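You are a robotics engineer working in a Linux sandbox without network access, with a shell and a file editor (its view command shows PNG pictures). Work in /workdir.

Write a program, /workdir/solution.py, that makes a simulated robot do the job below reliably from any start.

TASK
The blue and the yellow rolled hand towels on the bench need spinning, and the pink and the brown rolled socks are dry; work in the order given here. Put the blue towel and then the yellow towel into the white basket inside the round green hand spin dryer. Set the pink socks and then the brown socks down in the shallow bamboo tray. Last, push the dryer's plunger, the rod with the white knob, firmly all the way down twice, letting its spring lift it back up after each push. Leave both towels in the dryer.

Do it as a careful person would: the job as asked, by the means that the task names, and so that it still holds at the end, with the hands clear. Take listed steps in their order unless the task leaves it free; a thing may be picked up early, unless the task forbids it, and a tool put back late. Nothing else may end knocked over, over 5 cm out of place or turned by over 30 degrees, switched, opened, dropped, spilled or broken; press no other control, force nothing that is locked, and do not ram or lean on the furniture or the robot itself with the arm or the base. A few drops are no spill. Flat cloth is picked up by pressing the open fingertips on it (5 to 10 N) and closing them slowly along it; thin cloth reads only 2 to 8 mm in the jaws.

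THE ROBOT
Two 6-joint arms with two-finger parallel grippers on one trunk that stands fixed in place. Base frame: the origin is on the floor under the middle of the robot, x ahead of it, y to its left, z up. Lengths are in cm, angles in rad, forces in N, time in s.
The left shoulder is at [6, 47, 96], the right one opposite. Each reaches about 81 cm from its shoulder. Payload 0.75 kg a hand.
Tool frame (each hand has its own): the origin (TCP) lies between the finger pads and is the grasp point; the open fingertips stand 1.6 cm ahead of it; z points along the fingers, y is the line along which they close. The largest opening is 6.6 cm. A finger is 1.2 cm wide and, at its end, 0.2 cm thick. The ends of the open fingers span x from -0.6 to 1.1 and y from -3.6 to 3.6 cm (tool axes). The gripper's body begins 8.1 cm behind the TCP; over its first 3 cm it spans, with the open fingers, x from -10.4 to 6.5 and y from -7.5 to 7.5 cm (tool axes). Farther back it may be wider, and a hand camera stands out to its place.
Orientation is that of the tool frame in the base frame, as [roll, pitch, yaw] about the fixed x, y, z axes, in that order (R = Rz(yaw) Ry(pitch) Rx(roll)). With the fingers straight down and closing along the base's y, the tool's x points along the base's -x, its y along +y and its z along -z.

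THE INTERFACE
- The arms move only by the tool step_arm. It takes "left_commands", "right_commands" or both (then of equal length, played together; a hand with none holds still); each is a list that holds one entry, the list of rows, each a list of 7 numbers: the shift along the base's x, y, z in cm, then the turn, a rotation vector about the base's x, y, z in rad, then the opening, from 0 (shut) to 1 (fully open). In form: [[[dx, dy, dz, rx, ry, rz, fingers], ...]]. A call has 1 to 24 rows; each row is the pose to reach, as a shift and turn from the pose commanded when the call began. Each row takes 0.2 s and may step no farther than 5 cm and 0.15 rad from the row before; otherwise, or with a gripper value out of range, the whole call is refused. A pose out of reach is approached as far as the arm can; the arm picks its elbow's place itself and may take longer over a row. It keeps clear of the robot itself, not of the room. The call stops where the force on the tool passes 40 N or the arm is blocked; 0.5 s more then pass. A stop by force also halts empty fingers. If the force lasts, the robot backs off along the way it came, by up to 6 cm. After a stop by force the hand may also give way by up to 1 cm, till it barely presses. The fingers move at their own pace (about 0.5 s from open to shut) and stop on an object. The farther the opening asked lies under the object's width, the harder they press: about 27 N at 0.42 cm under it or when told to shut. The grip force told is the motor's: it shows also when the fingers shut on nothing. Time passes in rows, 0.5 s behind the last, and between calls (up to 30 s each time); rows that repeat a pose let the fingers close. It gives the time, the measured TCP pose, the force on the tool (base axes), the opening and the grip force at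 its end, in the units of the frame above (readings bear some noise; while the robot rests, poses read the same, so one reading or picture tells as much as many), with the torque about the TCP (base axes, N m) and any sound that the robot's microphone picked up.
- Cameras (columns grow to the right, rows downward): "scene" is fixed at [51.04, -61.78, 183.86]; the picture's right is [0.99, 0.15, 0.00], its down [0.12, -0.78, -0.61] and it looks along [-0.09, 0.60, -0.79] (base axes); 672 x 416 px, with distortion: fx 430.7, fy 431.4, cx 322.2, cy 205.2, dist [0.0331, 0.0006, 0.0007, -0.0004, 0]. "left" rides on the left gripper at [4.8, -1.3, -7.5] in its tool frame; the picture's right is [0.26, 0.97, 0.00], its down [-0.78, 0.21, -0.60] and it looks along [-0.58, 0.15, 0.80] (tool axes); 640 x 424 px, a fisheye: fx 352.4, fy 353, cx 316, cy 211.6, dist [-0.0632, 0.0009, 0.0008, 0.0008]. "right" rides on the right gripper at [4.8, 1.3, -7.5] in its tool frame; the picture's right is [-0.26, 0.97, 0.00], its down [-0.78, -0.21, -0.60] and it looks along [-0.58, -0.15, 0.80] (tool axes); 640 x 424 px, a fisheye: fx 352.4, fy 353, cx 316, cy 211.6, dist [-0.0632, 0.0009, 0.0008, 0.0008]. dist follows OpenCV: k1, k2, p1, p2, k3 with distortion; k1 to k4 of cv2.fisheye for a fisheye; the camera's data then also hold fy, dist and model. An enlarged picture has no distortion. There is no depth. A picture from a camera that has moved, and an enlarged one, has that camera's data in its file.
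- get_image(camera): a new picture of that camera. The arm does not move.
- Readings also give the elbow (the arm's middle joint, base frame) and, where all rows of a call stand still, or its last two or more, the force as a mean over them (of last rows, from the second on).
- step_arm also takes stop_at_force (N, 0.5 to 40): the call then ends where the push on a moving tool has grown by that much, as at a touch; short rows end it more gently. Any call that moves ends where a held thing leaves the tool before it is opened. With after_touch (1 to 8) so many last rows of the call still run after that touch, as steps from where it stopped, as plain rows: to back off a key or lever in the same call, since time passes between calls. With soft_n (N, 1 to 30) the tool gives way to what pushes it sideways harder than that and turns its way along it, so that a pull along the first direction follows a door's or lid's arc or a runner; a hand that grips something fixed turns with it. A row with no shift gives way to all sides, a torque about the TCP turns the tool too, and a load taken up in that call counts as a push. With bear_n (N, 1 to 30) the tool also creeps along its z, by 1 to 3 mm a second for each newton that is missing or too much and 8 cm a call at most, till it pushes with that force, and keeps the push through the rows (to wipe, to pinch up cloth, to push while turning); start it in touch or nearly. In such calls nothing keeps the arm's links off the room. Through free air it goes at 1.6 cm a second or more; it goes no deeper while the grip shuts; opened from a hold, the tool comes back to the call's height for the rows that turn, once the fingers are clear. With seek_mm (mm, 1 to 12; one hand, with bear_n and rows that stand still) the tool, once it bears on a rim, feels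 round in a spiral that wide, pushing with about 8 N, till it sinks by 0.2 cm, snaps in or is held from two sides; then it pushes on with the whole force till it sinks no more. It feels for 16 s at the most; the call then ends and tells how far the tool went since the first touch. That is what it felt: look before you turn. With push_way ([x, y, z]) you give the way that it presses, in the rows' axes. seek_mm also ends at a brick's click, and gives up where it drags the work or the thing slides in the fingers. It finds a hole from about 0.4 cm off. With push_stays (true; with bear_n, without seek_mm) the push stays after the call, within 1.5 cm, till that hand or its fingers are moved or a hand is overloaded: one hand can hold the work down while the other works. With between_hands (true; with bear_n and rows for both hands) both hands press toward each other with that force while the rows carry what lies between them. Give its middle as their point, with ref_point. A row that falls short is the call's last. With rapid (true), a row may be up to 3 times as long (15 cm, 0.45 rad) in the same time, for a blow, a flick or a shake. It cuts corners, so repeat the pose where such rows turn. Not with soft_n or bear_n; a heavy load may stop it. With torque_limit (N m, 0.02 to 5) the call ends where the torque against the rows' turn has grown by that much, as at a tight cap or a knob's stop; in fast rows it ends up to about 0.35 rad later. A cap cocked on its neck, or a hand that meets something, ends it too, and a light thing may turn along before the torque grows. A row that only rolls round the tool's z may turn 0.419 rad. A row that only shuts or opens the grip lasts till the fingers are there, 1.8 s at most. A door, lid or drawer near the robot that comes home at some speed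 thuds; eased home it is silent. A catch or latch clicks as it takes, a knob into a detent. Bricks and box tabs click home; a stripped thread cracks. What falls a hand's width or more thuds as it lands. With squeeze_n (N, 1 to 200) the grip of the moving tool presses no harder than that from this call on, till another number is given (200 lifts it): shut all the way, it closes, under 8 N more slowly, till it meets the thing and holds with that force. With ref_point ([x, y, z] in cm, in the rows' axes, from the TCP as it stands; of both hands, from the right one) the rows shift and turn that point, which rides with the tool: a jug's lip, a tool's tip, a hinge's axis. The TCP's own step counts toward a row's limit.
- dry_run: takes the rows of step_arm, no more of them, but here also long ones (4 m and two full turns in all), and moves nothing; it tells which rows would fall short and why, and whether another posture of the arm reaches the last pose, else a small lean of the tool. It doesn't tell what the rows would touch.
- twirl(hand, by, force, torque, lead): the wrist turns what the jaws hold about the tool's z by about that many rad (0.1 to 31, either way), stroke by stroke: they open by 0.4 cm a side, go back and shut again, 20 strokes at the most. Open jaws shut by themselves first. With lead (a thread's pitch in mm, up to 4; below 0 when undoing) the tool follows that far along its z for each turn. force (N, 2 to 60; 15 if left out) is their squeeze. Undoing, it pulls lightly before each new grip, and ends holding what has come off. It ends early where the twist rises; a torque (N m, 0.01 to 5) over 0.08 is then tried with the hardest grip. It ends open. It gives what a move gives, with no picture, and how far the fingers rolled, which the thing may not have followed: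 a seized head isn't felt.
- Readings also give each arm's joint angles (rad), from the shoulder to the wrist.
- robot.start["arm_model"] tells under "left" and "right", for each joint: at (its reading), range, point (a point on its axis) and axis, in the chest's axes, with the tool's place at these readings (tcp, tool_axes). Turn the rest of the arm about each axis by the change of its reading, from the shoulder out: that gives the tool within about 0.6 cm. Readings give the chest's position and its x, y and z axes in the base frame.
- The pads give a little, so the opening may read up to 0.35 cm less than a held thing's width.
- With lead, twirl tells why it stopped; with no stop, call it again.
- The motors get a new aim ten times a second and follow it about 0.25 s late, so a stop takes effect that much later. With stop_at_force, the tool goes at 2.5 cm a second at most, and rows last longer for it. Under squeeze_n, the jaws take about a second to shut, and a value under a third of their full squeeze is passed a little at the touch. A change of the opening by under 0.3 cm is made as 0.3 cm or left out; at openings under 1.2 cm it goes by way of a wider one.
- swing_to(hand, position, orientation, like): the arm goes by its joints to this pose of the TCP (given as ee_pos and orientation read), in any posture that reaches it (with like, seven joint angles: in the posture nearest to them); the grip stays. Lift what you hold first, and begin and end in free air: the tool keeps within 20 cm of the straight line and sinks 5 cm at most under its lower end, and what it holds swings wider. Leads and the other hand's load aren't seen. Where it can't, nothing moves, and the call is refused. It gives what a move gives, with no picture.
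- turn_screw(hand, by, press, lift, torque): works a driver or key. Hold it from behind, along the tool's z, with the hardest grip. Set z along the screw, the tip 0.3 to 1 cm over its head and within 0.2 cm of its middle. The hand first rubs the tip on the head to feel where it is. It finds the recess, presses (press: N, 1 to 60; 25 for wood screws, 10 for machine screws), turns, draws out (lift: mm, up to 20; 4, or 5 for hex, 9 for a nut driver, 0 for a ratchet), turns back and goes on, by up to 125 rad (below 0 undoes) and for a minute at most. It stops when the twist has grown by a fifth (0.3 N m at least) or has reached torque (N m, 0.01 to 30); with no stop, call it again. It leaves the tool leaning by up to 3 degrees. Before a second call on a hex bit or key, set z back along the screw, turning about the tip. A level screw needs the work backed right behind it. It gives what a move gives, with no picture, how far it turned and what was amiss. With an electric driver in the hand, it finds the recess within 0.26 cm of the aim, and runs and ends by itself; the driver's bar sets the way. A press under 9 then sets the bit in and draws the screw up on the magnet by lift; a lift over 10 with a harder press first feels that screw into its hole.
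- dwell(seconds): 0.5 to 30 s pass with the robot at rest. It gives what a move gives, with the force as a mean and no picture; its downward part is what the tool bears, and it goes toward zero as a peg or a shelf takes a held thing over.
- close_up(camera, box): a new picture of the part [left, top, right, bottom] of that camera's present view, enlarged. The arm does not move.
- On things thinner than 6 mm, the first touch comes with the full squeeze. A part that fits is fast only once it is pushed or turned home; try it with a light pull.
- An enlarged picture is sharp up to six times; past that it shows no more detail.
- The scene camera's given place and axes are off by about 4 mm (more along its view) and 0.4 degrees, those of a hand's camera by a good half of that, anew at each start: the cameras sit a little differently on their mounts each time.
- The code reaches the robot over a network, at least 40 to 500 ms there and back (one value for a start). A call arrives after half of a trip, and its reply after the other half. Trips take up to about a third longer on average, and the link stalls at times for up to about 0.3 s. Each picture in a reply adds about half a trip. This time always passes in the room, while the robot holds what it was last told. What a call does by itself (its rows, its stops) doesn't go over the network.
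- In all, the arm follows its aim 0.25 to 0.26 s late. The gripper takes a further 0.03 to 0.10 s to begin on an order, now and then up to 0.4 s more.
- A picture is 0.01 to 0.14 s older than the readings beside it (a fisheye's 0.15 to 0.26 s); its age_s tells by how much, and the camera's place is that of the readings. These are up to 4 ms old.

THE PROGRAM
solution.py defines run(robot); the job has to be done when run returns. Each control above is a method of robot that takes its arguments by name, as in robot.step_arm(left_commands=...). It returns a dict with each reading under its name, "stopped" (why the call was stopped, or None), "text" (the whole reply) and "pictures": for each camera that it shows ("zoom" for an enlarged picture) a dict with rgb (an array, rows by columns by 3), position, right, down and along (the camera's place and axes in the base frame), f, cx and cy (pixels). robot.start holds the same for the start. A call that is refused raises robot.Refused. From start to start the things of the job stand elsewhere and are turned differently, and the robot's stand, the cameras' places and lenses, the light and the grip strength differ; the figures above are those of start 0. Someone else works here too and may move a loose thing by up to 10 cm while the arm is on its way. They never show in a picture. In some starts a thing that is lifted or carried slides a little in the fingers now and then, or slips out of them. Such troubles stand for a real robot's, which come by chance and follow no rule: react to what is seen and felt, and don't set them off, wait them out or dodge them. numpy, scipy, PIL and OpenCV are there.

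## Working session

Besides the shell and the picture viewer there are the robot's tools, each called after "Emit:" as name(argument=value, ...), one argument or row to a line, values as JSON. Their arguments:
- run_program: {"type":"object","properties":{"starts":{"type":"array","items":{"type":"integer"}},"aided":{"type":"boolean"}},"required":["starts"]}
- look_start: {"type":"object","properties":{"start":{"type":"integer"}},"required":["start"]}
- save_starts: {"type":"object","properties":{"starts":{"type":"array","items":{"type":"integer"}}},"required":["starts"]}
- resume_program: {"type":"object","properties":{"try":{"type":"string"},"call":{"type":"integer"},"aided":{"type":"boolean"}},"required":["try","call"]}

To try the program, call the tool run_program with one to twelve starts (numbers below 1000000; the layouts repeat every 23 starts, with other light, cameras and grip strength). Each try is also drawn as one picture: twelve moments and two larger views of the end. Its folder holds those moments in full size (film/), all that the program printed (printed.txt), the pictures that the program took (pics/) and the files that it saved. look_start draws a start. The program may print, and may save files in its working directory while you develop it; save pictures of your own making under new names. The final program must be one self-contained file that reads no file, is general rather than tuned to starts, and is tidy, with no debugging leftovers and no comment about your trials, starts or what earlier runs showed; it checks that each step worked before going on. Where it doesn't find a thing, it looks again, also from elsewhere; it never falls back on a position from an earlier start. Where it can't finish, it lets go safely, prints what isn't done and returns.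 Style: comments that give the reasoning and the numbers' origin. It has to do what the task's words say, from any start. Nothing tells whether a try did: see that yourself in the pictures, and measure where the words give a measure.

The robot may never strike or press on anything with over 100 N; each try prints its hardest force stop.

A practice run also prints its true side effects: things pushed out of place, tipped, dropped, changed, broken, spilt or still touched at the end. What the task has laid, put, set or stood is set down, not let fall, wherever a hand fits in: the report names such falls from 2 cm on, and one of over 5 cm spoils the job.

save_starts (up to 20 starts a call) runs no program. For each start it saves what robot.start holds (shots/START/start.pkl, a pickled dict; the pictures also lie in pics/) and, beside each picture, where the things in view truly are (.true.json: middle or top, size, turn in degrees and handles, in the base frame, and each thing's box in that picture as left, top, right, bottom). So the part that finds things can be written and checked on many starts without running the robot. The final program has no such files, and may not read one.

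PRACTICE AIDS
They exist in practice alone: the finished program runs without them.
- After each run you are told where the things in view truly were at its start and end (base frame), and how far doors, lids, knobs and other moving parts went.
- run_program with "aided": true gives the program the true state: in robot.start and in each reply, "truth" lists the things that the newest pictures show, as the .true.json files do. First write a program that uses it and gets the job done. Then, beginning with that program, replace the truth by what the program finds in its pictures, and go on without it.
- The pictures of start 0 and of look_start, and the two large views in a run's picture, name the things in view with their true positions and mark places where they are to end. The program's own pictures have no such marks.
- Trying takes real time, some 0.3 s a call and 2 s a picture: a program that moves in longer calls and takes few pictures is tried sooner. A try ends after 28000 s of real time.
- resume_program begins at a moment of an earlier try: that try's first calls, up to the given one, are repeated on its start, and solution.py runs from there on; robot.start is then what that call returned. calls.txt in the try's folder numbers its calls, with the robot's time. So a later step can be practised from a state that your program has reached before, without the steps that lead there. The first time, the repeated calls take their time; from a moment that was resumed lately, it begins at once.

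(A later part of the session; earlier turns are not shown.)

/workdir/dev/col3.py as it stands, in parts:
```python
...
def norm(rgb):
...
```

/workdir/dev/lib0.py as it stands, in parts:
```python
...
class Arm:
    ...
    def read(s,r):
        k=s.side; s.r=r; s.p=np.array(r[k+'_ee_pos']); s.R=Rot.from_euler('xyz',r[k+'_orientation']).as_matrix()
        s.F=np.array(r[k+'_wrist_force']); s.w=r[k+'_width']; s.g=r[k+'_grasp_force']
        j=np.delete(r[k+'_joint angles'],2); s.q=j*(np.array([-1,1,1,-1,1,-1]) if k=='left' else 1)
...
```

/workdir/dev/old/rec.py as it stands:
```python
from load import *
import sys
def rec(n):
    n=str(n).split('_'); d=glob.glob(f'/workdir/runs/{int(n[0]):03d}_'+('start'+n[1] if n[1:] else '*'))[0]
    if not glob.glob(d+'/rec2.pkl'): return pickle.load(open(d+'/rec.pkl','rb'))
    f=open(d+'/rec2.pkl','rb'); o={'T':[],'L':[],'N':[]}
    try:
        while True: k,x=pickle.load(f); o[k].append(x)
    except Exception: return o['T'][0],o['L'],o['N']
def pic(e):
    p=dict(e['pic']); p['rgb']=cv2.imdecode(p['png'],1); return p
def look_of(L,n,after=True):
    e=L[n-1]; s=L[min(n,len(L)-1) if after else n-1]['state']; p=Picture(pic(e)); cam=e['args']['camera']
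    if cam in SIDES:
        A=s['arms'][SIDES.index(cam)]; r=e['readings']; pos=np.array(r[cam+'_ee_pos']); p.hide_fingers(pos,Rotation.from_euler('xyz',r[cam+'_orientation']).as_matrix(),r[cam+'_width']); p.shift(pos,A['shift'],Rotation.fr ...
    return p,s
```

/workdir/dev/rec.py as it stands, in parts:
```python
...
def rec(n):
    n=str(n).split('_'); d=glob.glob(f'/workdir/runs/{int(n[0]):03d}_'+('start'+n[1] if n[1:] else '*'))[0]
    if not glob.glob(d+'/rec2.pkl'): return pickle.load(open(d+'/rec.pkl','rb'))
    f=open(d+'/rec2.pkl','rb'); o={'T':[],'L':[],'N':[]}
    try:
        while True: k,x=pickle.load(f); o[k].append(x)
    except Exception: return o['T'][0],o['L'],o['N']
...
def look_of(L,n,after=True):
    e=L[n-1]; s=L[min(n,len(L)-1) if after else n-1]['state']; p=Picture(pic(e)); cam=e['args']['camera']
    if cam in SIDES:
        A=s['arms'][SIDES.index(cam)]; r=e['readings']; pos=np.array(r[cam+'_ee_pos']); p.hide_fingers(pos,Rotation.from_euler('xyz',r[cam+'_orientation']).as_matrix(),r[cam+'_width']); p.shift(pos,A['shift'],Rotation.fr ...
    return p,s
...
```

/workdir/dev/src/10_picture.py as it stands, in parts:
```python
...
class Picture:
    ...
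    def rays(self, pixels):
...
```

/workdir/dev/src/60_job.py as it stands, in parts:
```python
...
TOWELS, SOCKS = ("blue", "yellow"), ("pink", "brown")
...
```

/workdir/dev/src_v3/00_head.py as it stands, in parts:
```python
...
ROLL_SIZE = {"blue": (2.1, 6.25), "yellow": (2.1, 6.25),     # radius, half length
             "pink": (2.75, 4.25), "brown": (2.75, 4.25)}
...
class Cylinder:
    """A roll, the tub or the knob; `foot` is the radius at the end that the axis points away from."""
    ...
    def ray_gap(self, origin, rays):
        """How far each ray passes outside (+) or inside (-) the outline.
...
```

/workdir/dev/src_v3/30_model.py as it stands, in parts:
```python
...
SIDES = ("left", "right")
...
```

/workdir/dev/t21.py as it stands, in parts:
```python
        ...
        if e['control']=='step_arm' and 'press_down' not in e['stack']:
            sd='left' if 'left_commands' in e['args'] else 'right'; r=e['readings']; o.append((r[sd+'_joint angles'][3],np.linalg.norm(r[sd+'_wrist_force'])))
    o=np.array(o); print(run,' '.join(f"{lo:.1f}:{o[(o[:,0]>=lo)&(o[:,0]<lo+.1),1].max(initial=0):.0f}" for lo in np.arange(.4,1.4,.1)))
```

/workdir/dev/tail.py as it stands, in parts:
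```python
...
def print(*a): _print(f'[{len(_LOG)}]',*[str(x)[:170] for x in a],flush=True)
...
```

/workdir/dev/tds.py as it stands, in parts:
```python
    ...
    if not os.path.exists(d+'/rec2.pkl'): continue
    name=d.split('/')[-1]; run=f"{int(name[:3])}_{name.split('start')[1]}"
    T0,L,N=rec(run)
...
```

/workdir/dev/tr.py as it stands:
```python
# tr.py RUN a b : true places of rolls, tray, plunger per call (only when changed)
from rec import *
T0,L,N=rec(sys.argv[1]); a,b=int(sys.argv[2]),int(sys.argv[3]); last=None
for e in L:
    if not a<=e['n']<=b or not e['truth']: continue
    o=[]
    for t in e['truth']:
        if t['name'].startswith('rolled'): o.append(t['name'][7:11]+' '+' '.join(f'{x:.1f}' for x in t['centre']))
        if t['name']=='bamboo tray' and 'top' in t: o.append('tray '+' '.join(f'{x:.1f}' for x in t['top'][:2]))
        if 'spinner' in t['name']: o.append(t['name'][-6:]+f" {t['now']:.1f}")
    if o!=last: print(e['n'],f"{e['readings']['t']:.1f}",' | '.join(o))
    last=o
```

View /workdir/dev/a.png

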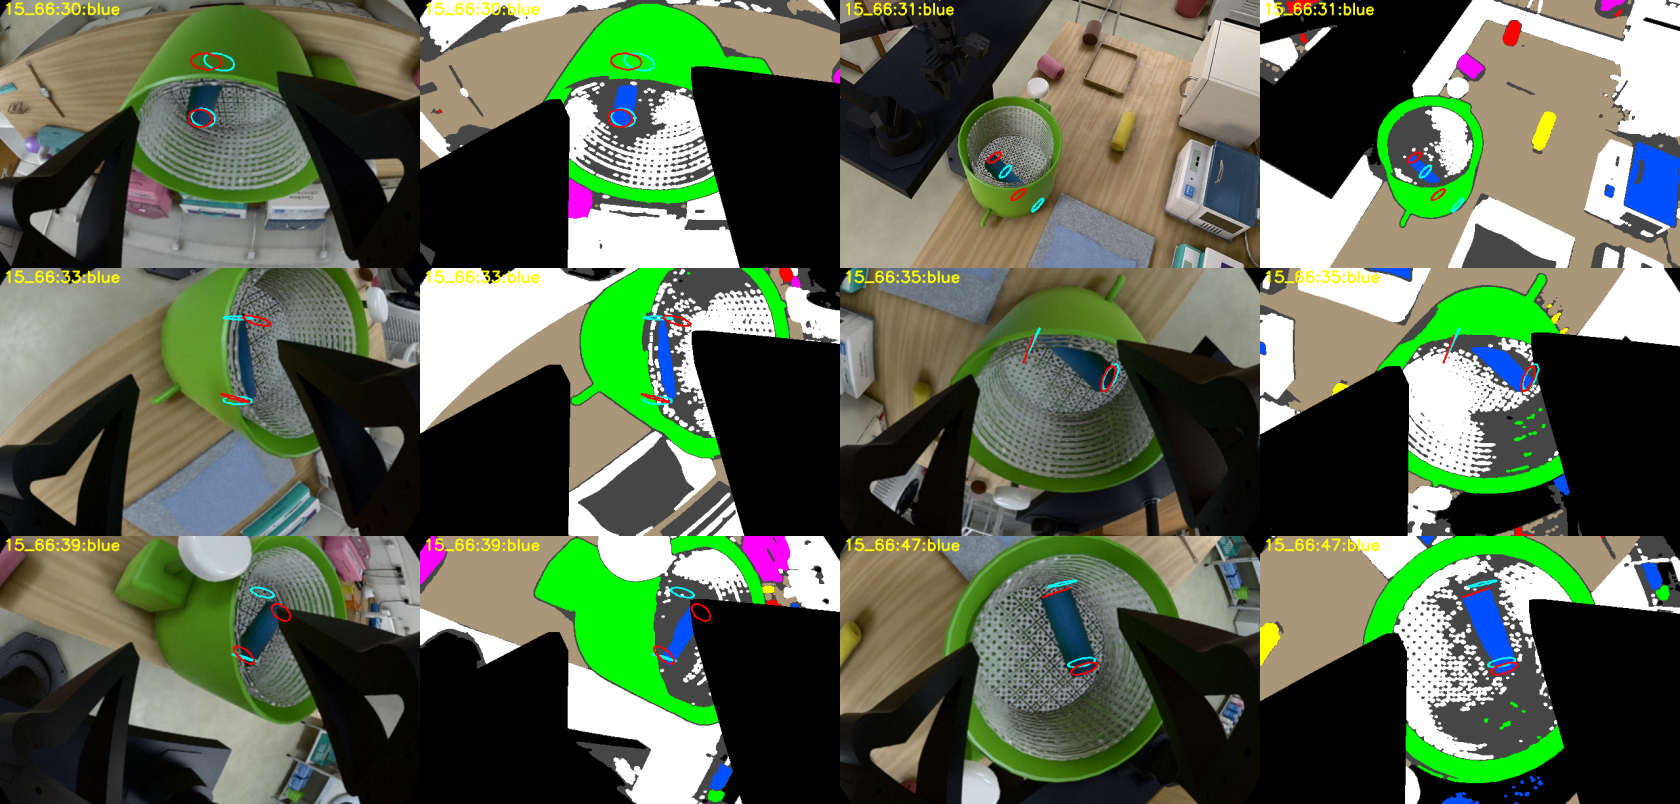

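```bash
cd /workdir/dev; python3 r.py 15_51 22 62 p; python3 tr.py 15_51 22 62 | cut -c1-75; python3 v.py 15_51 3 520 28 30 32 34 2>&1 | tail -1
```

```text
22 48s inspect/look/hand_picture r shift -0.8 -1.2 -0.6 twist -3.9 0.8 -0.9 bl(46.3 -33.9) unsure=
23 48s locate/glance/scene_picture
24 48s locate/glance/scene_picture
      plan_release c769.9 -5.50 5.50 -1.51 0.60 1.00 0.11 pos 39.3 -31.4 92.8
      plan_release c2.0 0.09 -3.26 -2.94 0.31 -0.15 -0.07 pos 45.0 -40.0 92.8
      plan_grasp c298.9 -0.20 0.80 -4.75 1.00 0.87 pos 62.5 -14.8 88.5
      plan_grasp c294.3 0.20 -0.66 4.75 0.81 -1.15 pos 62.8 -14.6 88.3
      plan_grasp c5.8 0.12 0.66 -2.55 0.60 0.86 pos 63.9 -16.5 88.2
      plan_grasp c6.4 0.29 -0.47 1.70 0.60 -1.04 pos 64.0 -17.4 87.9
      plan_release c24.8 -2.43 -2.06 -3.36 0.12 -0.11 -0.57 pos 45.0 -39.4 93.2
      plan_release c11.1 2.21 -2.83 -3.10 0.21 -0.54 -0.48 pos 45.4 -39.6 93.2
25 58s travel/travel_to/travel rx16 at 53.4 -26.1 110.4 w6.5 F -5 -4 1
26 62s travel/travel_to/travel rx15 at 56.5 -12.3 93.4 w6.5 F 3 4 6
27 62s look_again/look/hand_picture r shift 0.3 -0.3 -0.5 twist -2.4 -1.6 -0.3 ye(64.5 -19.5)
      plan_grasp c5.7 0.11 0.64 -2.61 0.59 0.86 pos 63.7 -16.9 88.1
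28 64s deliver/pick/move_to rx4 at 59.8 -15.0 90.2 w6.5 F -8 -7 3
29 64s look_again/look/hand_picture r shift 0.3 -0.3 -0.4 twist -2.5 -1.6 -0.3 ye(64.5 -19.5)
      plan_grasp c5.9 0.13 0.66 -2.59 0.60 0.86 pos 63.8 -16.9 88.2
30 67s pick/settle_at/move_to rx5 at 63.8 -16.8 88.5 w6.5 F -23 -19 2
31 68s deliver/pick/move_to rx2 at 63.3 -17.4 87.0 w6.5 F 23 22 -6
32 70s deliver/pick/set_fingers rx1 at 63.2 -17.4 87.3 w0.9 F 19 18 -1
33 72s deliver/pick/move_to rx6 at 56.1 -12.6 92.7 w0.8 F 15 17 -5
      plan_release c24.9 -2.43 -2.09 -3.35 0.13 -0.11 -0.59 pos 45.0 -39.4 93.2
      plan_relay c0.0 -10.35 2.27 -0.15 0.01 0.83 0.37 0.00 0.01 -0.01 pos 40.0 -11.3 88.0
34 79s travel/travel_to/travel rx9 at 39.7 -11.3 96.0 w0.1 F 9 17 -2
35 79s put_down/glance/scene_picture
36 79s put_down/look/hand_picture r shift 0.2 -0.0 -0.3 twist -1.2 -2.0 -0.6
      plan_relay c0.0 -10.35 2.27 -0.15 0.01 0.83 0.37 0.00 0.01 -0.01 pos 40.0 -11.3 88.0
37 82s lay_down/travel_to/travel rx3 at 39.5 -11.0 96.1 w0.0 F -4 -7 -4 STOP
38 83s _run_code/recover/set_fingers lx1 at 30.0 47.0 115.8 w6.6 F 1 -0 -0
39 84s _run_code/recover/set_fingers rx1 at 39.5 -11.0 96.1 w0.0 F -2 -4 -2
40 84s _run_code/recover/move_to rx1 at 39.5 -11.0 96.1 w0.0 F -2 -2 -2
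41 84s locate/glance/scene_picture ye(46.1 -14.1) unsure=
      plan_release c766.9 -5.50 5.50 1.64 -0.60 -1.00 -0.14 pos 39.3 -31.4 92.8
      plan_release c2.0 -0.08 -3.26 -2.93 0.30 -0.13 0.34 pos 44.8 -40.0 92.8
      plan_grasp c2.5 -0.10 -0.36 -1.08 0.36 0.83 pos 45.0 -14.1 87.5
      plan_grasp c2.6 -0.13 0.23 0.88 0.32 -1.00 pos 45.2 -13.9 87.4
      plan_grasp c0.1 -0.01 -0.11 -0.10 0.27 0.08 pos 46.0 -14.1 87.4
      plan_grasp c0.1 -0.01 0.10 0.31 0.27 -0.08 pos 45.7 -14.1 87.4
      plan_release c1.9 -0.08 -3.31 -2.96 0.31 -0.14 0.59 pos 44.9 -40.1 92.9
42 90s travel/travel_to/travel rx7 at 45.7 -13.1 96.7 w6.6 F -18 -17 -6
43 90s look_again/look/hand_picture r shift -0.3 -0.9 -0.9 twist -5.2 -1.1 -1.9 ye(46.3 -14.2)
      plan_grasp c0.1 -0.01 -0.12 -0.10 0.27 0.08 pos 46.2 -14.1 87.4
44 92s deliver/pick/move_to rx4 at 45.8 -13.4 91.5 w6.6 F 3 4 7
45 92s look_again/look/hand_picture r shift -0.4 -1.2 -1.1 twist -5.6 -1.0 -1.8 ye(46.8 -14.3)
      plan_grasp c0.1 -0.01 -0.12 -0.06 0.27 0.11 pos 46.7 -14.3 87.4
46 94s deliver/pick/move_to rx1 at 46.4 -13.7 91.5 w6.6 F -17 -17 -1
47 95s pick/settle_at/move_to rx4 at 46.6 -14.3 87.6 w6.6 F 3 4 6
48 98s deliver/pick/set_fingers rx1 at 46.7 -14.4 87.4 w1.2 F 3 4 6
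49 99s deliver/pick/move_to rx5 at 45.9 -12.9 94.8 w1.0 F -5 -5 -8
      plan_release c2.0 0.18 -3.42 3.36 0.33 -0.15 0.32 pos 45.1 -40.2 92.9
50 107s travel/travel_to/travel rx23 at 45.1 -39.9 111.0 w1.0 F 17 7 8
51 107s put_down/glance/scene_picture
52 107s put_down/look/hand_picture r shift -0.0 -1.1 0.1 twist -4.3 -2.1 -2.1 bl(46.3 -34.4)
      plan_release c2.8 0.15 -3.77 3.34 0.35 -0.15 0.33 pos 45.1 -40.5 92.9
53 112s lay_down/travel_to/travel rx9 at 44.9 -40.6 97.4 w1.0 F 3 0 6
54 114s lay_down/settle_at/move_to rx4 at 45.0 -40.6 93.1 w1.0 F 3 1 8
55 116s put_down/lay_down/set_fingers rx1 at 45.0 -40.6 93.0 w5.2 F 1 0 5
56 117s put_down/lay_down/move_to rx4 at 45.1 -40.3 96.7 w5.2 F -0 -0 -8
57 121s put_down/travel_to/travel rx7 at 45.6 -40.1 110.2 w5.2 F 1 -1 -9
      plan_view c0.3  pos 40.5 -38.2 114.2
58 123s travel/travel_to/travel rx4 at 40.7 -38.2 114.7 w6.6 F -19 -5 -14
59 123s inspect/look/hand_picture r shift 0.0 -1.5 -0.3 twist -4.3 -1.1 -0.7 bl(46.3 -34.7) ye(45.9 -41.6) unsure=
60 123s locate/glance/scene_picture
61 123s deliver/locate_tray/scene_picture tray(56.91 8.92 1.57)
62 123s locate/glance/scene_picture
      plan_release c0.9 -0.06 3.83 0.01 -0.14 0.27 -0.40 pos 56.8 12.8 88.6
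      plan_release c24.7 0.74 -2.95 -2.67 -0.32 -0.88 -0.60 pos 57.7 5.9 88.6
      plan_grasp c0.0 0.00 -0.06 0.05 0.19 -0.09 pos 42.3 4.8 87.9
      plan_grasp c0.0 0.00 0.06 -0.04 0.20 0.08 pos 42.3 4.7 88.0
      plan_grasp c0.2 -0.01 -0.04 -0.19 0.20 0.37 pos 42.2 4.5 87.9
      plan_grasp c0.2 -0.00 0.04 0.23 0.20 -0.37 pos 42.2 4.5 87.9
      plan_release c1.3 -0.09 3.83 3.14 0.06 -0.28 0.39 pos 56.9 12.8 88.7
      plan_release c0.8 -0.02 3.82 3.13 0.14 -0.29 0.38 pos 56.8 12.8 88.6
      plan_view c1.6  pos 38.9 5.2 108.8
22 48.0 hand 47.1 -32.5 92.1 | hand 65.1 -17.4 87.1 | sock 42.8 6.3 87.7 | 
30 66.6 hand 47.1 -32.5 92.1 | hand 65.1 -17.4 87.2 | sock 42.8 6.3 87.7 | 
32 70.2 hand 47.1 -32.5 92.1 | hand 65.0 -17.2 87.2 | sock 42.8 6.3 87.7 | 
33 72.0 hand 47.1 -32.5 92.1 | hand 57.8 -12.5 92.6 | sock 42.8 6.3 87.7 | 
34 78.7 hand 47.1 -32.5 92.1 | hand 42.4 -10.4 95.6 | sock 42.8 6.3 87.7 | 
35 78.7 hand 47.1 -32.5 92.1 | hand 42.4 -10.7 95.0 | sock 42.8 6.3 87.7 | 
36 78.7 hand 47.1 -32.5 92.1 | hand 42.3 -10.7 94.8 | sock 42.8 6.3 87.7 | 
37 81.6 hand 47.1 -32.5 92.1 | hand 46.7 -12.6 87.2 | sock 42.8 6.3 87.7 | 
38 82.7 hand 47.1 -32.5 92.1 | hand 46.7 -12.5 87.2 | sock 42.8 6.3 87.7 | 
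48 97.6 hand 47.1 -32.5 92.1 | hand 46.6 -12.8 87.2 | sock 42.8 6.3 87.7 | 
49 99.3 hand 47.1 -32.5 92.1 | hand 45.8 -11.4 94.5 | sock 42.8 6.3 87.7 | 
50 106.8 hand 47.1 -32.5 92.1 | hand 46.7 -38.6 111.2 | sock 42.8 6.3 87.7 
51 106.8 hand 47.1 -32.5 92.1 | hand 46.6 -38.6 111.2 | sock 42.8 6.3 87.7 
52 106.8 hand 47.1 -32.5 92.1 | hand 46.7 -38.8 111.2 | sock 42.8 6.3 87.7 
53 112.3 hand 47.1 -32.5 92.1 | hand 46.2 -39.2 96.3 | sock 42.8 6.3 87.7 |
54 114.0 hand 47.3 -32.6 92.1 | hand 46.3 -39.0 92.4 | sock 42.8 6.3 87.7 |
55 115.6 hand 47.3 -32.6 92.1 | hand 46.6 -39.6 92.2 | sock 42.8 6.3 87.7 |
56 117.1 hand 47.3 -32.6 92.1 | hand 46.6 -39.9 92.1 | sock 42.8 6.3 87.7 |
57 121.1 hand 47.3 -32.6 92.1 | hand 46.5 -39.9 92.1 | sock 42.8 6.3 87.7 |
KeyError: 'pic'
```

```bash
cd /workdir/dev; cat > t28.py <<'E'
from rec import *
import re
src2=open('src/10_picture.py').read()
def hsv(rgb):
    image = cv2.GaussianBlur(rgb.astype(np.float32) / 255, (0, 0), 1.0)
    hue, sat, value = cv2.split(cv2.cvtColor(image, cv2.COLOR_RGB2HSV))
    wood = (hue > 24) & (hue < 44) & (sat > 0.25) & (sat < 0.55) & (value > 0.35) & (value < 0.97)
    level=.6
    if wood.mean() > 0.02:
        tone = np.median(image[wood], axis=0); level = tone[0]
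        image = image * (np.float32([1.0, 0.829, 0.62]) * level / tone)
    h,s,v=cv2.split(cv2.cvtColor(image, cv2.COLOR_RGB2HSV)); return h,s,v/level,wood.mean()
for run in sys.argv[1:]:
    T0,L,N=rec(run)
    for e in L:
        if 'pic' in e and 'inspect' in e['stack'] and e['args']['camera']=='right':
            p,s=look_of(L,e['n']); h,sa,v,w=hsv(p.rgb)
            for c in TOWELS:
                if c in s['rolls'] and s['rolls'][c][0][2]>90 and c not in s['unsure']:
                    r=Cylinder(*s['rolls'][c],*ROLL_SIZE[c]); px=np.argwhere(~p.masks['black'])[::7,::-1]
                    px=px[r.ray_gap(p.origin,p.rays(px))<-.5]
                    if len(px)>50: q=lambda a:np.quantile(a[px[:,1],px[:,0]],[.05,.25,.5,.75,.95]); print(run,e['n'],c,f'w{w:.2f} in {p.masks[c][px[:,1],px[:,0]].mean():.2f}',q(h).round(),q(sa)[[0,2]],q(v)[[0,2]])
E
python3 t28.py 15_66 15_35 15_54 15_60 15_61 15_64 15_65 15_50 15_51 15_53
```

```text
15_66 47 blue w0.16 in 0.98 [197. 202. 205. 206. 207.] [0.84 0.88] [0.44 0.61]
15_35 30 blue w0.05 in 1.00 [204. 207. 208. 209. 210.] [0.82 0.86] [0.51 0.66]
15_35 69 blue w0.13 in 0.99 [196. 202. 204. 206. 208.] [0.78 0.84] [0.4  0.57]
15_35 69 yellow w0.13 in 1.00 [53. 54. 56. 58. 59.] [0.79 0.92] [0.38 0.59]
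15_54 22 blue w0.07 in 0.99 [195. 205. 208. 210. 212.] [0.74 0.9 ] [0.34 0.59]
15_54 60 blue w0.10 in 1.00 [198. 204. 206. 208. 208.] [0.81 0.86] [0.28 0.54]
15_54 60 yellow w0.10 in 0.98 [54. 54. 55. 57. 64.] [0.84 0.91] [0.5  0.69]
15_60 22 blue w0.13 in 0.90 [182. 195. 204. 207. 208.] [0.81 0.87] [0.22 0.54]
15_60 41 blue w0.10 in 0.86 [185. 193. 202. 207. 208.] [0.79 0.9 ] [0.2  0.44]
15_60 41 yellow w0.10 in 1.00 [55. 55. 56. 57. 59.] [0.81 0.86] [0.56 0.68]
15_61 30 blue w0.17 in 0.87 [185. 203. 207. 209. 210.] [0.05 0.79] [0.37 0.63]
15_61 50 blue w0.09 in 0.90 [185. 200. 205. 208. 209.] [0.78 0.85] [0.23 0.55]
15_61 50 yellow w0.09 in 1.00 [54. 55. 55. 56. 59.] [0.83 0.89] [0.48 0.63]
15_64 22 blue w0.18 in 1.00 [203. 207. 208. 209. 210.] [0.71 0.78] [0.44 0.67]
15_64 63 blue w0.08 in 1.00 [203. 206. 207. 208. 210.] [0.73 0.78] [0.48 0.6 ]
15_64 63 yellow w0.08 in 1.00 [54. 55. 56. 58. 61.] [0.81 0.93] [0.35 0.54]
15_65 23 blue w0.10 in 1.00 [200. 205. 209. 210. 211.] [0.7  0.77] [0.43 0.61]
15_65 67 blue w0.10 in 0.99 [200. 205. 208. 210. 211.] [0.72 0.76] [0.4 0.6]
15_65 67 yellow w0.10 in 1.00 [54. 54. 56. 59. 62.] [0.77 0.91] [0.36 0.55]
15_50 24 blue w0.15 in 1.00 [202. 205. 207. 207. 209.] [0.8  0.84] [0.47 0.6 ]
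15_50 64 blue w0.08 in 1.00 [203. 206. 208. 209. 210.] [0.79 0.82] [0.49 0.61]
15_50 64 yellow w0.08 in 1.00 [55. 56. 58. 59. 62.] [0.89 0.96] [0.39 0.52]
15_51 22 blue w0.09 in 0.99 [199. 207. 209. 210. 211.] [0.74 0.82] [0.31 0.67]
15_51 59 blue w0.15 in 0.86 [176. 197. 205. 208. 209.] [0.72 0.77] [0.19 0.53]
15_51 59 yellow w0.15 in 1.00 [53. 53. 55. 56. 60.] [0.77 0.84] [0.52 0.73]
15_53 22 blue w0.15 in 0.97 [194. 202. 206. 209. 211.] [0.72 0.84] [0.41 0.59]
15_53 61 blue w0.12 in 1.00 [202. 206. 207. 208. 211.] [0.8  0.83] [0.41 0.54]
15_53 61 yellow w0.12 in 1.00 [53. 54. 55. 56. 57.] [0.9  0.97] [0.35 0.5 ]
```

```bash
cd /workdir/dev; cat > t29.py <<'E'
# grasp statistics
from rec import *
import os
for d in sorted(glob.glob('/workdir/runs/0*')):
    name=d.split('/')[-1]
    if int(name[:3])<int(sys.argv[1]) or not os.path.exists(d+'/rec2.pkl'): continue
    run=f"{int(name[:3])}_{name.split('start')[1]}"; T0,L,N=rec(run)
    for k,e in enumerate(L):
        if e['stack'][-2:]==['pick','set_fingers']:
            sd='left' if 'left_commands' in e['args'] else 'right'; A=e['state']['arms'][SIDES.index(sd)]; c=A['colour']
            v=[x[2] for x in N if x[1]=='plan_grasp' and x[0]<e['n']][-1]
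            ws=[]; fall=None
            for j in range(k,len(L)):
                B=L[j]['state']['arms'][SIDES.index(sd)]
                if L[j]['stack'][-2:]==['lay_down','set_fingers']:
                    tr=[t for t in L[j-1]['truth'] or [] if t['name'].startswith('rolled')]
                    if tr:
                        t=min(tr,key=lambda t:np.linalg.norm(np.array(t['centre'])-B['pose'][0])); tr2=[t for t in L[min(j+1,len(L)-1)]['truth'] or [] if t['name'].startswith('rolled')]
                        t2=min(tr2,key=lambda u:np.linalg.norm(np.array(u['centre'])-t['centre'])); fall=t['centre'][2]-t2['centre'][2]
                    break
                if B['colour']!=c: break
                ws.append(L[j]['readings'][sd+'_width'])
            print(f"{run} {e['n']} {c[:2]} {sd[0]} c{v['cost']:.1f} sk,le,of,ri,pi",' '.join(f'{x:.2f}' for x in v['values']),f"dz {A['pose'][0][2]-v['shut'][0][2]:.1f} shz {A['shift'][2]:.1f} w {ws[0]:.2f} {ws[1]:.2f} {ws[-1]:.2f} g{e['readings'][sd+'_grasp_force']:.0f}",'fall',fall and round(fall,1))
E
python3 t29.py 13 > o1.txt; grep -E " (bl|ye) " o1.txt | sort -k15 -n | cut -c1-120
```

```text
15_60 30 ye r c0.1 sk,le,of,ri,pi 0.01 -0.02 0.18 0.20 -0.30 dz -0.4 shz -1.2 w 1.45 1.26 1.28 g13 fall 0.0
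15_51 48 ye r c0.1 sk,le,of,ri,pi -0.01 -0.12 -0.06 0.27 0.11 dz 0.1 shz -1.1 w 1.23 1.00 1.00 g14 fall 0.3
15_54 33 ye l c0.1 sk,le,of,ri,pi 0.00 -0.05 0.12 0.20 -0.27 dz 0.1 shz -1.1 w 1.25 1.18 1.18 g15 fall 0.1
13_17 89 ye r c1.5 sk,le,of,ri,pi 0.01 -0.10 0.75 0.21 -0.92 dz -0.2 shz -1.0 w 1.84 1.51 1.49 g11 fall 0.8
15_60 11 bl r c0.0 sk,le,of,ri,pi 0.00 -0.00 0.00 0.21 -0.00 dz -0.3 shz -1.0 w 1.44 1.24 1.24 g13 fall 0.3
13_17 43 bl r c1.6 sk,le,of,ri,pi 0.00 0.04 0.70 0.22 -0.95 dz 0.3 shz -0.9 w 1.78 1.46 1.49 g12 fall 0.7
14_30 69 ye r c0.1 sk,le,of,ri,pi -0.00 0.08 0.04 0.22 -0.24 dz -0.3 shz -0.9 w 1.45 1.23 1.23 g12 fall 0.2
15_65 40 ye l c0.2 sk,le,of,ri,pi -0.01 -0.03 -0.31 0.19 -0.20 dz -0.5 shz -0.9 w 1.43 1.29 1.29 g14 fall 0.1
14_24 34 ye l c1.3 sk,le,of,ri,pi -0.04 0.25 -0.26 0.39 0.72 dz -0.0 shz -0.8 w 1.15 0.86 0.76 g13 fall 0.0
14_26 50 ye l c0.4 sk,le,of,ri,pi -0.00 -0.04 0.25 0.21 -0.51 dz 0.2 shz -0.8 w 1.51 1.27 1.30 g12 fall 0.0
14_29 33 ye l c0.1 sk,le,of,ri,pi -0.00 0.00 0.08 0.21 -0.22 dz -0.5 shz -0.8 w 1.48 1.28 1.28 g13 fall 0.1
14_35 50 ye r c0.1 sk,le,of,ri,pi -0.00 -0.03 0.15 0.21 -0.30 dz -0.5 shz -0.8 w 1.45 1.45 1.45 g14 fall 0.3
13_0 33 ye l c0.2 sk,le,of,ri,pi 0.00 -0.01 0.19 0.19 -0.38 dz -0.1 shz -0.7 w 1.44 1.41 1.43 g14 fall 0.2
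14_35 11 bl r c2.1 sk,le,of,ri,pi 0.03 0.40 0.03 0.69 0.10 dz 0.4 shz -0.7 w 1.01 0.72 0.70 g14 fall 0.1
14_35 34 ye l c2.4 sk,le,of,ri,pi -0.10 -0.42 0.01 0.59 0.47 dz 0.1 shz -0.7 w 1.28 0.87 0.87 g14 fall 0.1
15_35 41 ye l c2.4 sk,le,of,ri,pi -0.10 -0.42 0.04 0.59 0.48 dz 0.1 shz -0.7 w 1.30 1.22 1.22 g14 fall -0.1
15_35 58 ye r c0.1 sk,le,of,ri,pi -0.00 0.02 0.13 0.20 -0.25 dz -0.3 shz -0.7 w 1.36 1.36 1.36 g14 fall 0.0
15_50 53 ye r c0.1 sk,le,of,ri,pi 0.00 -0.04 0.13 0.21 -0.27 dz -0.1 shz -0.7 w 1.57 1.29 1.29 g13 fall 0.1
15_51 11 bl r c0.0 sk,le,of,ri,pi -0.00 -0.00 0.02 0.20 -0.01 dz -0.2 shz -0.7 w 1.52 1.25 1.25 g11 fall 0.8
15_61 19 bl r c0.0 sk,le,of,ri,pi -0.00 0.01 0.01 0.20 -0.02 dz -0.3 shz -0.7 w 1.53 1.36 1.36 g13 fall 0.4
14_22 44 ye l c2.6 sk,le,of,ri,pi -0.13 0.15 -1.37 0.42 0.84 dz -0.1 shz -0.6 w 1.54 1.27 1.26 g12 fall 0.0
14_24 50 ye r c0.5 sk,le,of,ri,pi -0.00 -0.03 0.26 0.19 -0.54 dz 0.2 shz -0.6 w 1.55 1.30 1.26 g12 fall 0.2
15_50 36 ye l c0.4 sk,le,of,ri,pi -0.00 0.03 0.28 0.19 -0.48 dz 0.1 shz -0.6 w 1.20 1.18 1.20 g16 fall 0.1
15_53 50 ye r c0.1 sk,le,of,ri,pi 0.00 -0.05 0.06 0.20 -0.17 dz -0.6 shz -0.6 w 1.63 1.32 1.32 g11 fall 0.2
15_65 56 ye r c0.5 sk,le,of,ri,pi -0.01 0.01 0.28 0.19 -0.56 dz 0.1 shz -0.6 w 1.43 1.33 1.33 g15 fall 0.3
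13_16 53 ye r c1.6 sk,le,of,ri,pi -0.01 -0.07 0.85 0.23 -0.96 dz 0.1 shz -0.5 w 1.75 1.48 1.48 g13 fall 0.9
14_29 49 ye r c0.1 sk,le,of,ri,pi -0.00 0.05 0.16 0.20 -0.24 dz -0.3 shz -0.5 w 1.51 1.33 1.28 g13 fall 0.4
15_35 19 bl r c0.3 sk,le,of,ri,pi -0.02 0.16 0.07 0.37 -0.12 dz -0.2 shz -0.5 w 1.45 1.25 1.25 g13 fall 0.5
15_66 19 bl r c0.1 sk,le,of,ri,pi -0.02 0.07 0.27 0.22 -0.22 dz -0.3 shz -0.5 w 1.40 1.30 1.30 g14 fall 0.2
13_10 50 ye r c0.2 sk,le,of,ri,pi 0.01 -0.05 0.16 0.21 -0.33 dz -0.2 shz -0.4 w 1.37 1.29 1.18 g14 fall 0.5
13_13 49 ye l c0.3 sk,le,of,ri,pi 0.02 -0.09 0.36 0.25 -0.39 dz -0.1 shz -0.4 w 1.58 1.28 1.27 g12 fall 0.3
14_26 66 ye r c0.3 sk,le,of,ri,pi 0.01 -0.08 0.21 0.23 -0.38 dz 0.1 shz -0.4 w 1.38 1.19 1.22 g12 fall 0.0
15_51 32 ye r c5.9 sk,le,of,ri,pi 0.13 0.66 -2.59 0.60 0.86 dz -0.3 shz -0.4 w 0.90 0.75 0.00 g14 fall None
15_64 52 ye r c0.6 sk,le,of,ri,pi 0.03 -0.12 0.25 0.25 -0.58 dz 0.0 shz -0.4 w 1.33 1.24 1.22 g14 fall 0.1
13_10 11 bl r c1.6 sk,le,of,ri,pi -0.08 0.27 -0.03 0.56 -0.35 dz -0.2 shz -0.3 w 1.33 1.26 1.29 g14 fall 0.6
13_17 72 ye l c1.0 sk,le,of,ri,pi -0.00 0.11 1.13 0.23 -0.66 dz -0.2 shz -0.3 w 1.62 1.43 1.43 g13 fall 0.1
14_26 11 bl l c0.0 sk,le,of,ri,pi -0.00 0.00 -0.00 0.20 0.00 dz -0.4 shz -0.3 w 1.54 1.35 1.30 g12 fall 0.5
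15_50 13 bl r c0.2 sk,le,of,ri,pi 0.00 -0.07 0.12 0.21 -0.30 dz -0.3 shz -0.3 w 1.57 1.29 1.26 g12 fall 0.7
13_17 11 bl l c0.2 sk,le,of,ri,pi 0.00 -0.05 0.17 0.21 -0.20 dz -0.4 shz -0.2 w 1.49 1.27 1.27 g13 fall 0.9
14_22 60 ye r c0.6 sk,le,of,ri,pi -0.02 0.11 0.21 0.22 -0.50 dz 0.0 shz -0.2 w 1.54 1.36 1.33 g13 fall 0.1
14_25 34 ye l c1.1 sk,le,of,ri,pi -0.00 0.01 0.53 0.20 -0.80 dz -0.0 shz -0.2 w 1.76 1.38 1.37 g12 fall 0.0
14_25 50 ye r c0.1 sk,le,of,ri,pi -0.00 0.02 0.07 0.20 -0.25 dz 0.0 shz -0.2 w 1.49 1.20 1.20 g12 fall 0.0
14_26 29 bl r c0.4 sk,le,of,ri,pi -0.00 0.01 0.27 0.20 -0.46 dz 0.0 shz -0.2 w 1.59 1.38 1.35 g13 fall 0.5
14_32 31 ye r c4.5 sk,le,of,ri,pi -0.13 0.46 1.73 0.77 -0.69 dz -0.1 shz -0.2 w 1.52 1.30 1.28 g13 fall 0.4
15_54 49 ye r c0.1 sk,le,of,ri,pi 0.00 -0.03 0.07 0.20 -0.25 dz -0.3 shz -0.2 w 1.46 1.26 1.26 g14 fall 0.1
13_0 11 bl r c1.3 sk,le,of,ri,pi -0.07 0.20 0.31 0.36 -0.69 dz -0.1 shz -0.1 w 1.65 1.50 1.48 g13 fall 1.4
14_29 11 bl r c0.1 sk,le,of,ri,pi -0.00 0.07 0.05 0.19 -0.21 dz -0.4 shz -0.1 w 1.48 1.25 1.25 g12 fall 0.7
14_32 11 bl r c0.0 sk,le,of,ri,pi -0.00 -0.00 -0.02 0.20 0.01 dz -0.2 shz -0.1 w 1.54 1.34 1.32 g13 fall 0.7
15_61 39 ye r c1.3 sk,le,of,ri,pi 0.00 -0.08 1.09 0.23 -0.81 dz 0.2 shz -0.1 w 1.43 1.43 1.43 g14 fall 0.4
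15_64 34 ye l c0.0 sk,le,of,ri,pi 0.00 0.03 0.05 0.20 -0.07 dz -0.5 shz -0.1 w 1.46 1.34 1.33 g13 fall 0.3
13_11 33 ye l c3.1 sk,le,of,ri,pi 0.06 0.51 -0.04 0.75 0.30 dz -0.4 shz -0.0 w 1.48 1.29 1.22 g13 fall 0.3
13_16 37 ye l c0.7 sk,le,of,ri,pi -0.02 0.11 0.35 0.23 -0.65 dz -0.2 shz 0.0 w 1.56 1.41 1.37 g14 fall 0.1
14_22 23 bl r c0.8 sk,le,of,ri,pi -0.04 0.21 0.21 0.50 -0.30 dz -0.1 shz 0.0 w 1.50 1.26 1.24 g12 fall 0.3
15_54 11 bl r c0.1 sk,le,of,ri,pi 0.00 -0.06 0.02 0.20 -0.17 dz -0.3 shz 0.0 w 1.50 1.22 1.23 g12 fall 0.1
15_65 12 bl r c1.5 sk,le,of,ri,pi -0.02 0.15 0.67 0.23 -0.88 dz 0.1 shz 0.0 w 1.73 1.47 1.46 g13 fall 0.7
13_11 49 ye l c0.8 sk,le,of,ri,pi 0.01 -0.21 -0.27 0.41 -0.06 dz -0.2 shz 0.1 w 1.44 1.29 1.29 g12 fall 0.5
13_13 65 ye r c1.6 sk,le,of,ri,pi 0.00 -0.10 0.67 0.20 -0.89 dz -0.2 shz 0.1 w 1.72 1.44 1.44 g12 fall 0.6
14_21 49 ye l c0.3 sk,le,of,ri,pi 0.00 0.05 0.30 0.21 -0.43 dz 0.1 shz 0.1 w 1.50 1.40 1.36 g14 fall 0.4
14_30 11 bl r c0.1 sk,le,of,ri,pi -0.00 0.01 0.08 0.20 -0.19 dz -0.1 shz 0.1 w 1.50 1.25 1.28 g12 fall 0.5
15_53 11 bl r c0.1 sk,le,of,ri,pi 0.00 0.02 0.10 0.21 -0.20 dz -0.5 shz 0.1 w 1.49 1.27 1.25 g12 fall 0.9
13_11 11 bl l c0.1 sk,le,of,ri,pi -0.02 0.08 0.29 0.22 -0.21 dz -0.2 shz 0.2 w 1.52 1.33 1.33 g13 fall 0.9
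13_13 11 bl l c0.0 sk,le,of,ri,pi -0.00 0.01 0.01 0.20 0.00 dz -0.3 shz 0.2 w 1.51 1.22 1.22 g12 fall 0.3
13_13 29 bl r c1.1 sk,le,of,ri,pi 0.04 -0.14 0.57 0.21 -0.76 dz -0.3 shz 0.3 w 1.68 1.38 1.36 g12 fall 1.0
14_21 14 bl l c0.2 sk,le,of,ri,pi -0.02 0.12 0.52 0.30 -0.03 dz -0.2 shz 0.3 w 1.50 1.26 1.26 g13 fall 1.4
14_30 47 ye l c1.6 sk,le,of,ri,pi -0.07 -0.18 0.05 0.34 -0.83 dz 0.2 shz 0.3 w 1.72 1.39 1.34 g11 fall 0.3
15_64 11 bl r c2.4 sk,le,of,ri,pi -0.06 0.35 -0.81 0.70 -0.50 dz -0.0 shz 0.3 w 1.50 1.29 1.26 g12 fall 0.8
13_0 89 ye r c2.0 sk,le,of,ri,pi 0.05 -0.19 1.02 0.27 -0.96 dz -0.0 shz 0.4 w 1.73 1.65 1.65 g13 fall 0.8
13_10 34 ye l c1.2 sk,le,of,ri,pi 0.01 -0.10 0.55 0.20 -0.85 dz 0.1 shz 0.4 w 1.70 1.52 1.52 g14 fall 0.2
15_53 34 ye l c3.5 sk,le,of,ri,pi -0.06 -0.25 -0.03 0.33 -0.92 dz 0.3 shz 0.4 w 1.73 1.39 1.39 g12 fall 0.0
14_24 11 bl r c0.7 sk,le,of,ri,pi -0.05 0.18 -0.02 0.43 -0.34 dz 0.0 shz 0.5 w 1.40 1.30 1.22 g14 fall 0.4
13_16 11 bl r c2.0 sk,le,of,ri,pi -0.09 0.29 0.08 0.51 -0.63 dz 0.1 shz 0.7 w 1.37 1.29 1.29 g14 fall 0.3
14_25 11 bl r c0.5 sk,le,of,ri,pi -0.02 0.16 0.05 0.45 -0.25 dz 0.0 shz 0.7 w 1.55 1.27 1.25 g12 fall 0.5
```

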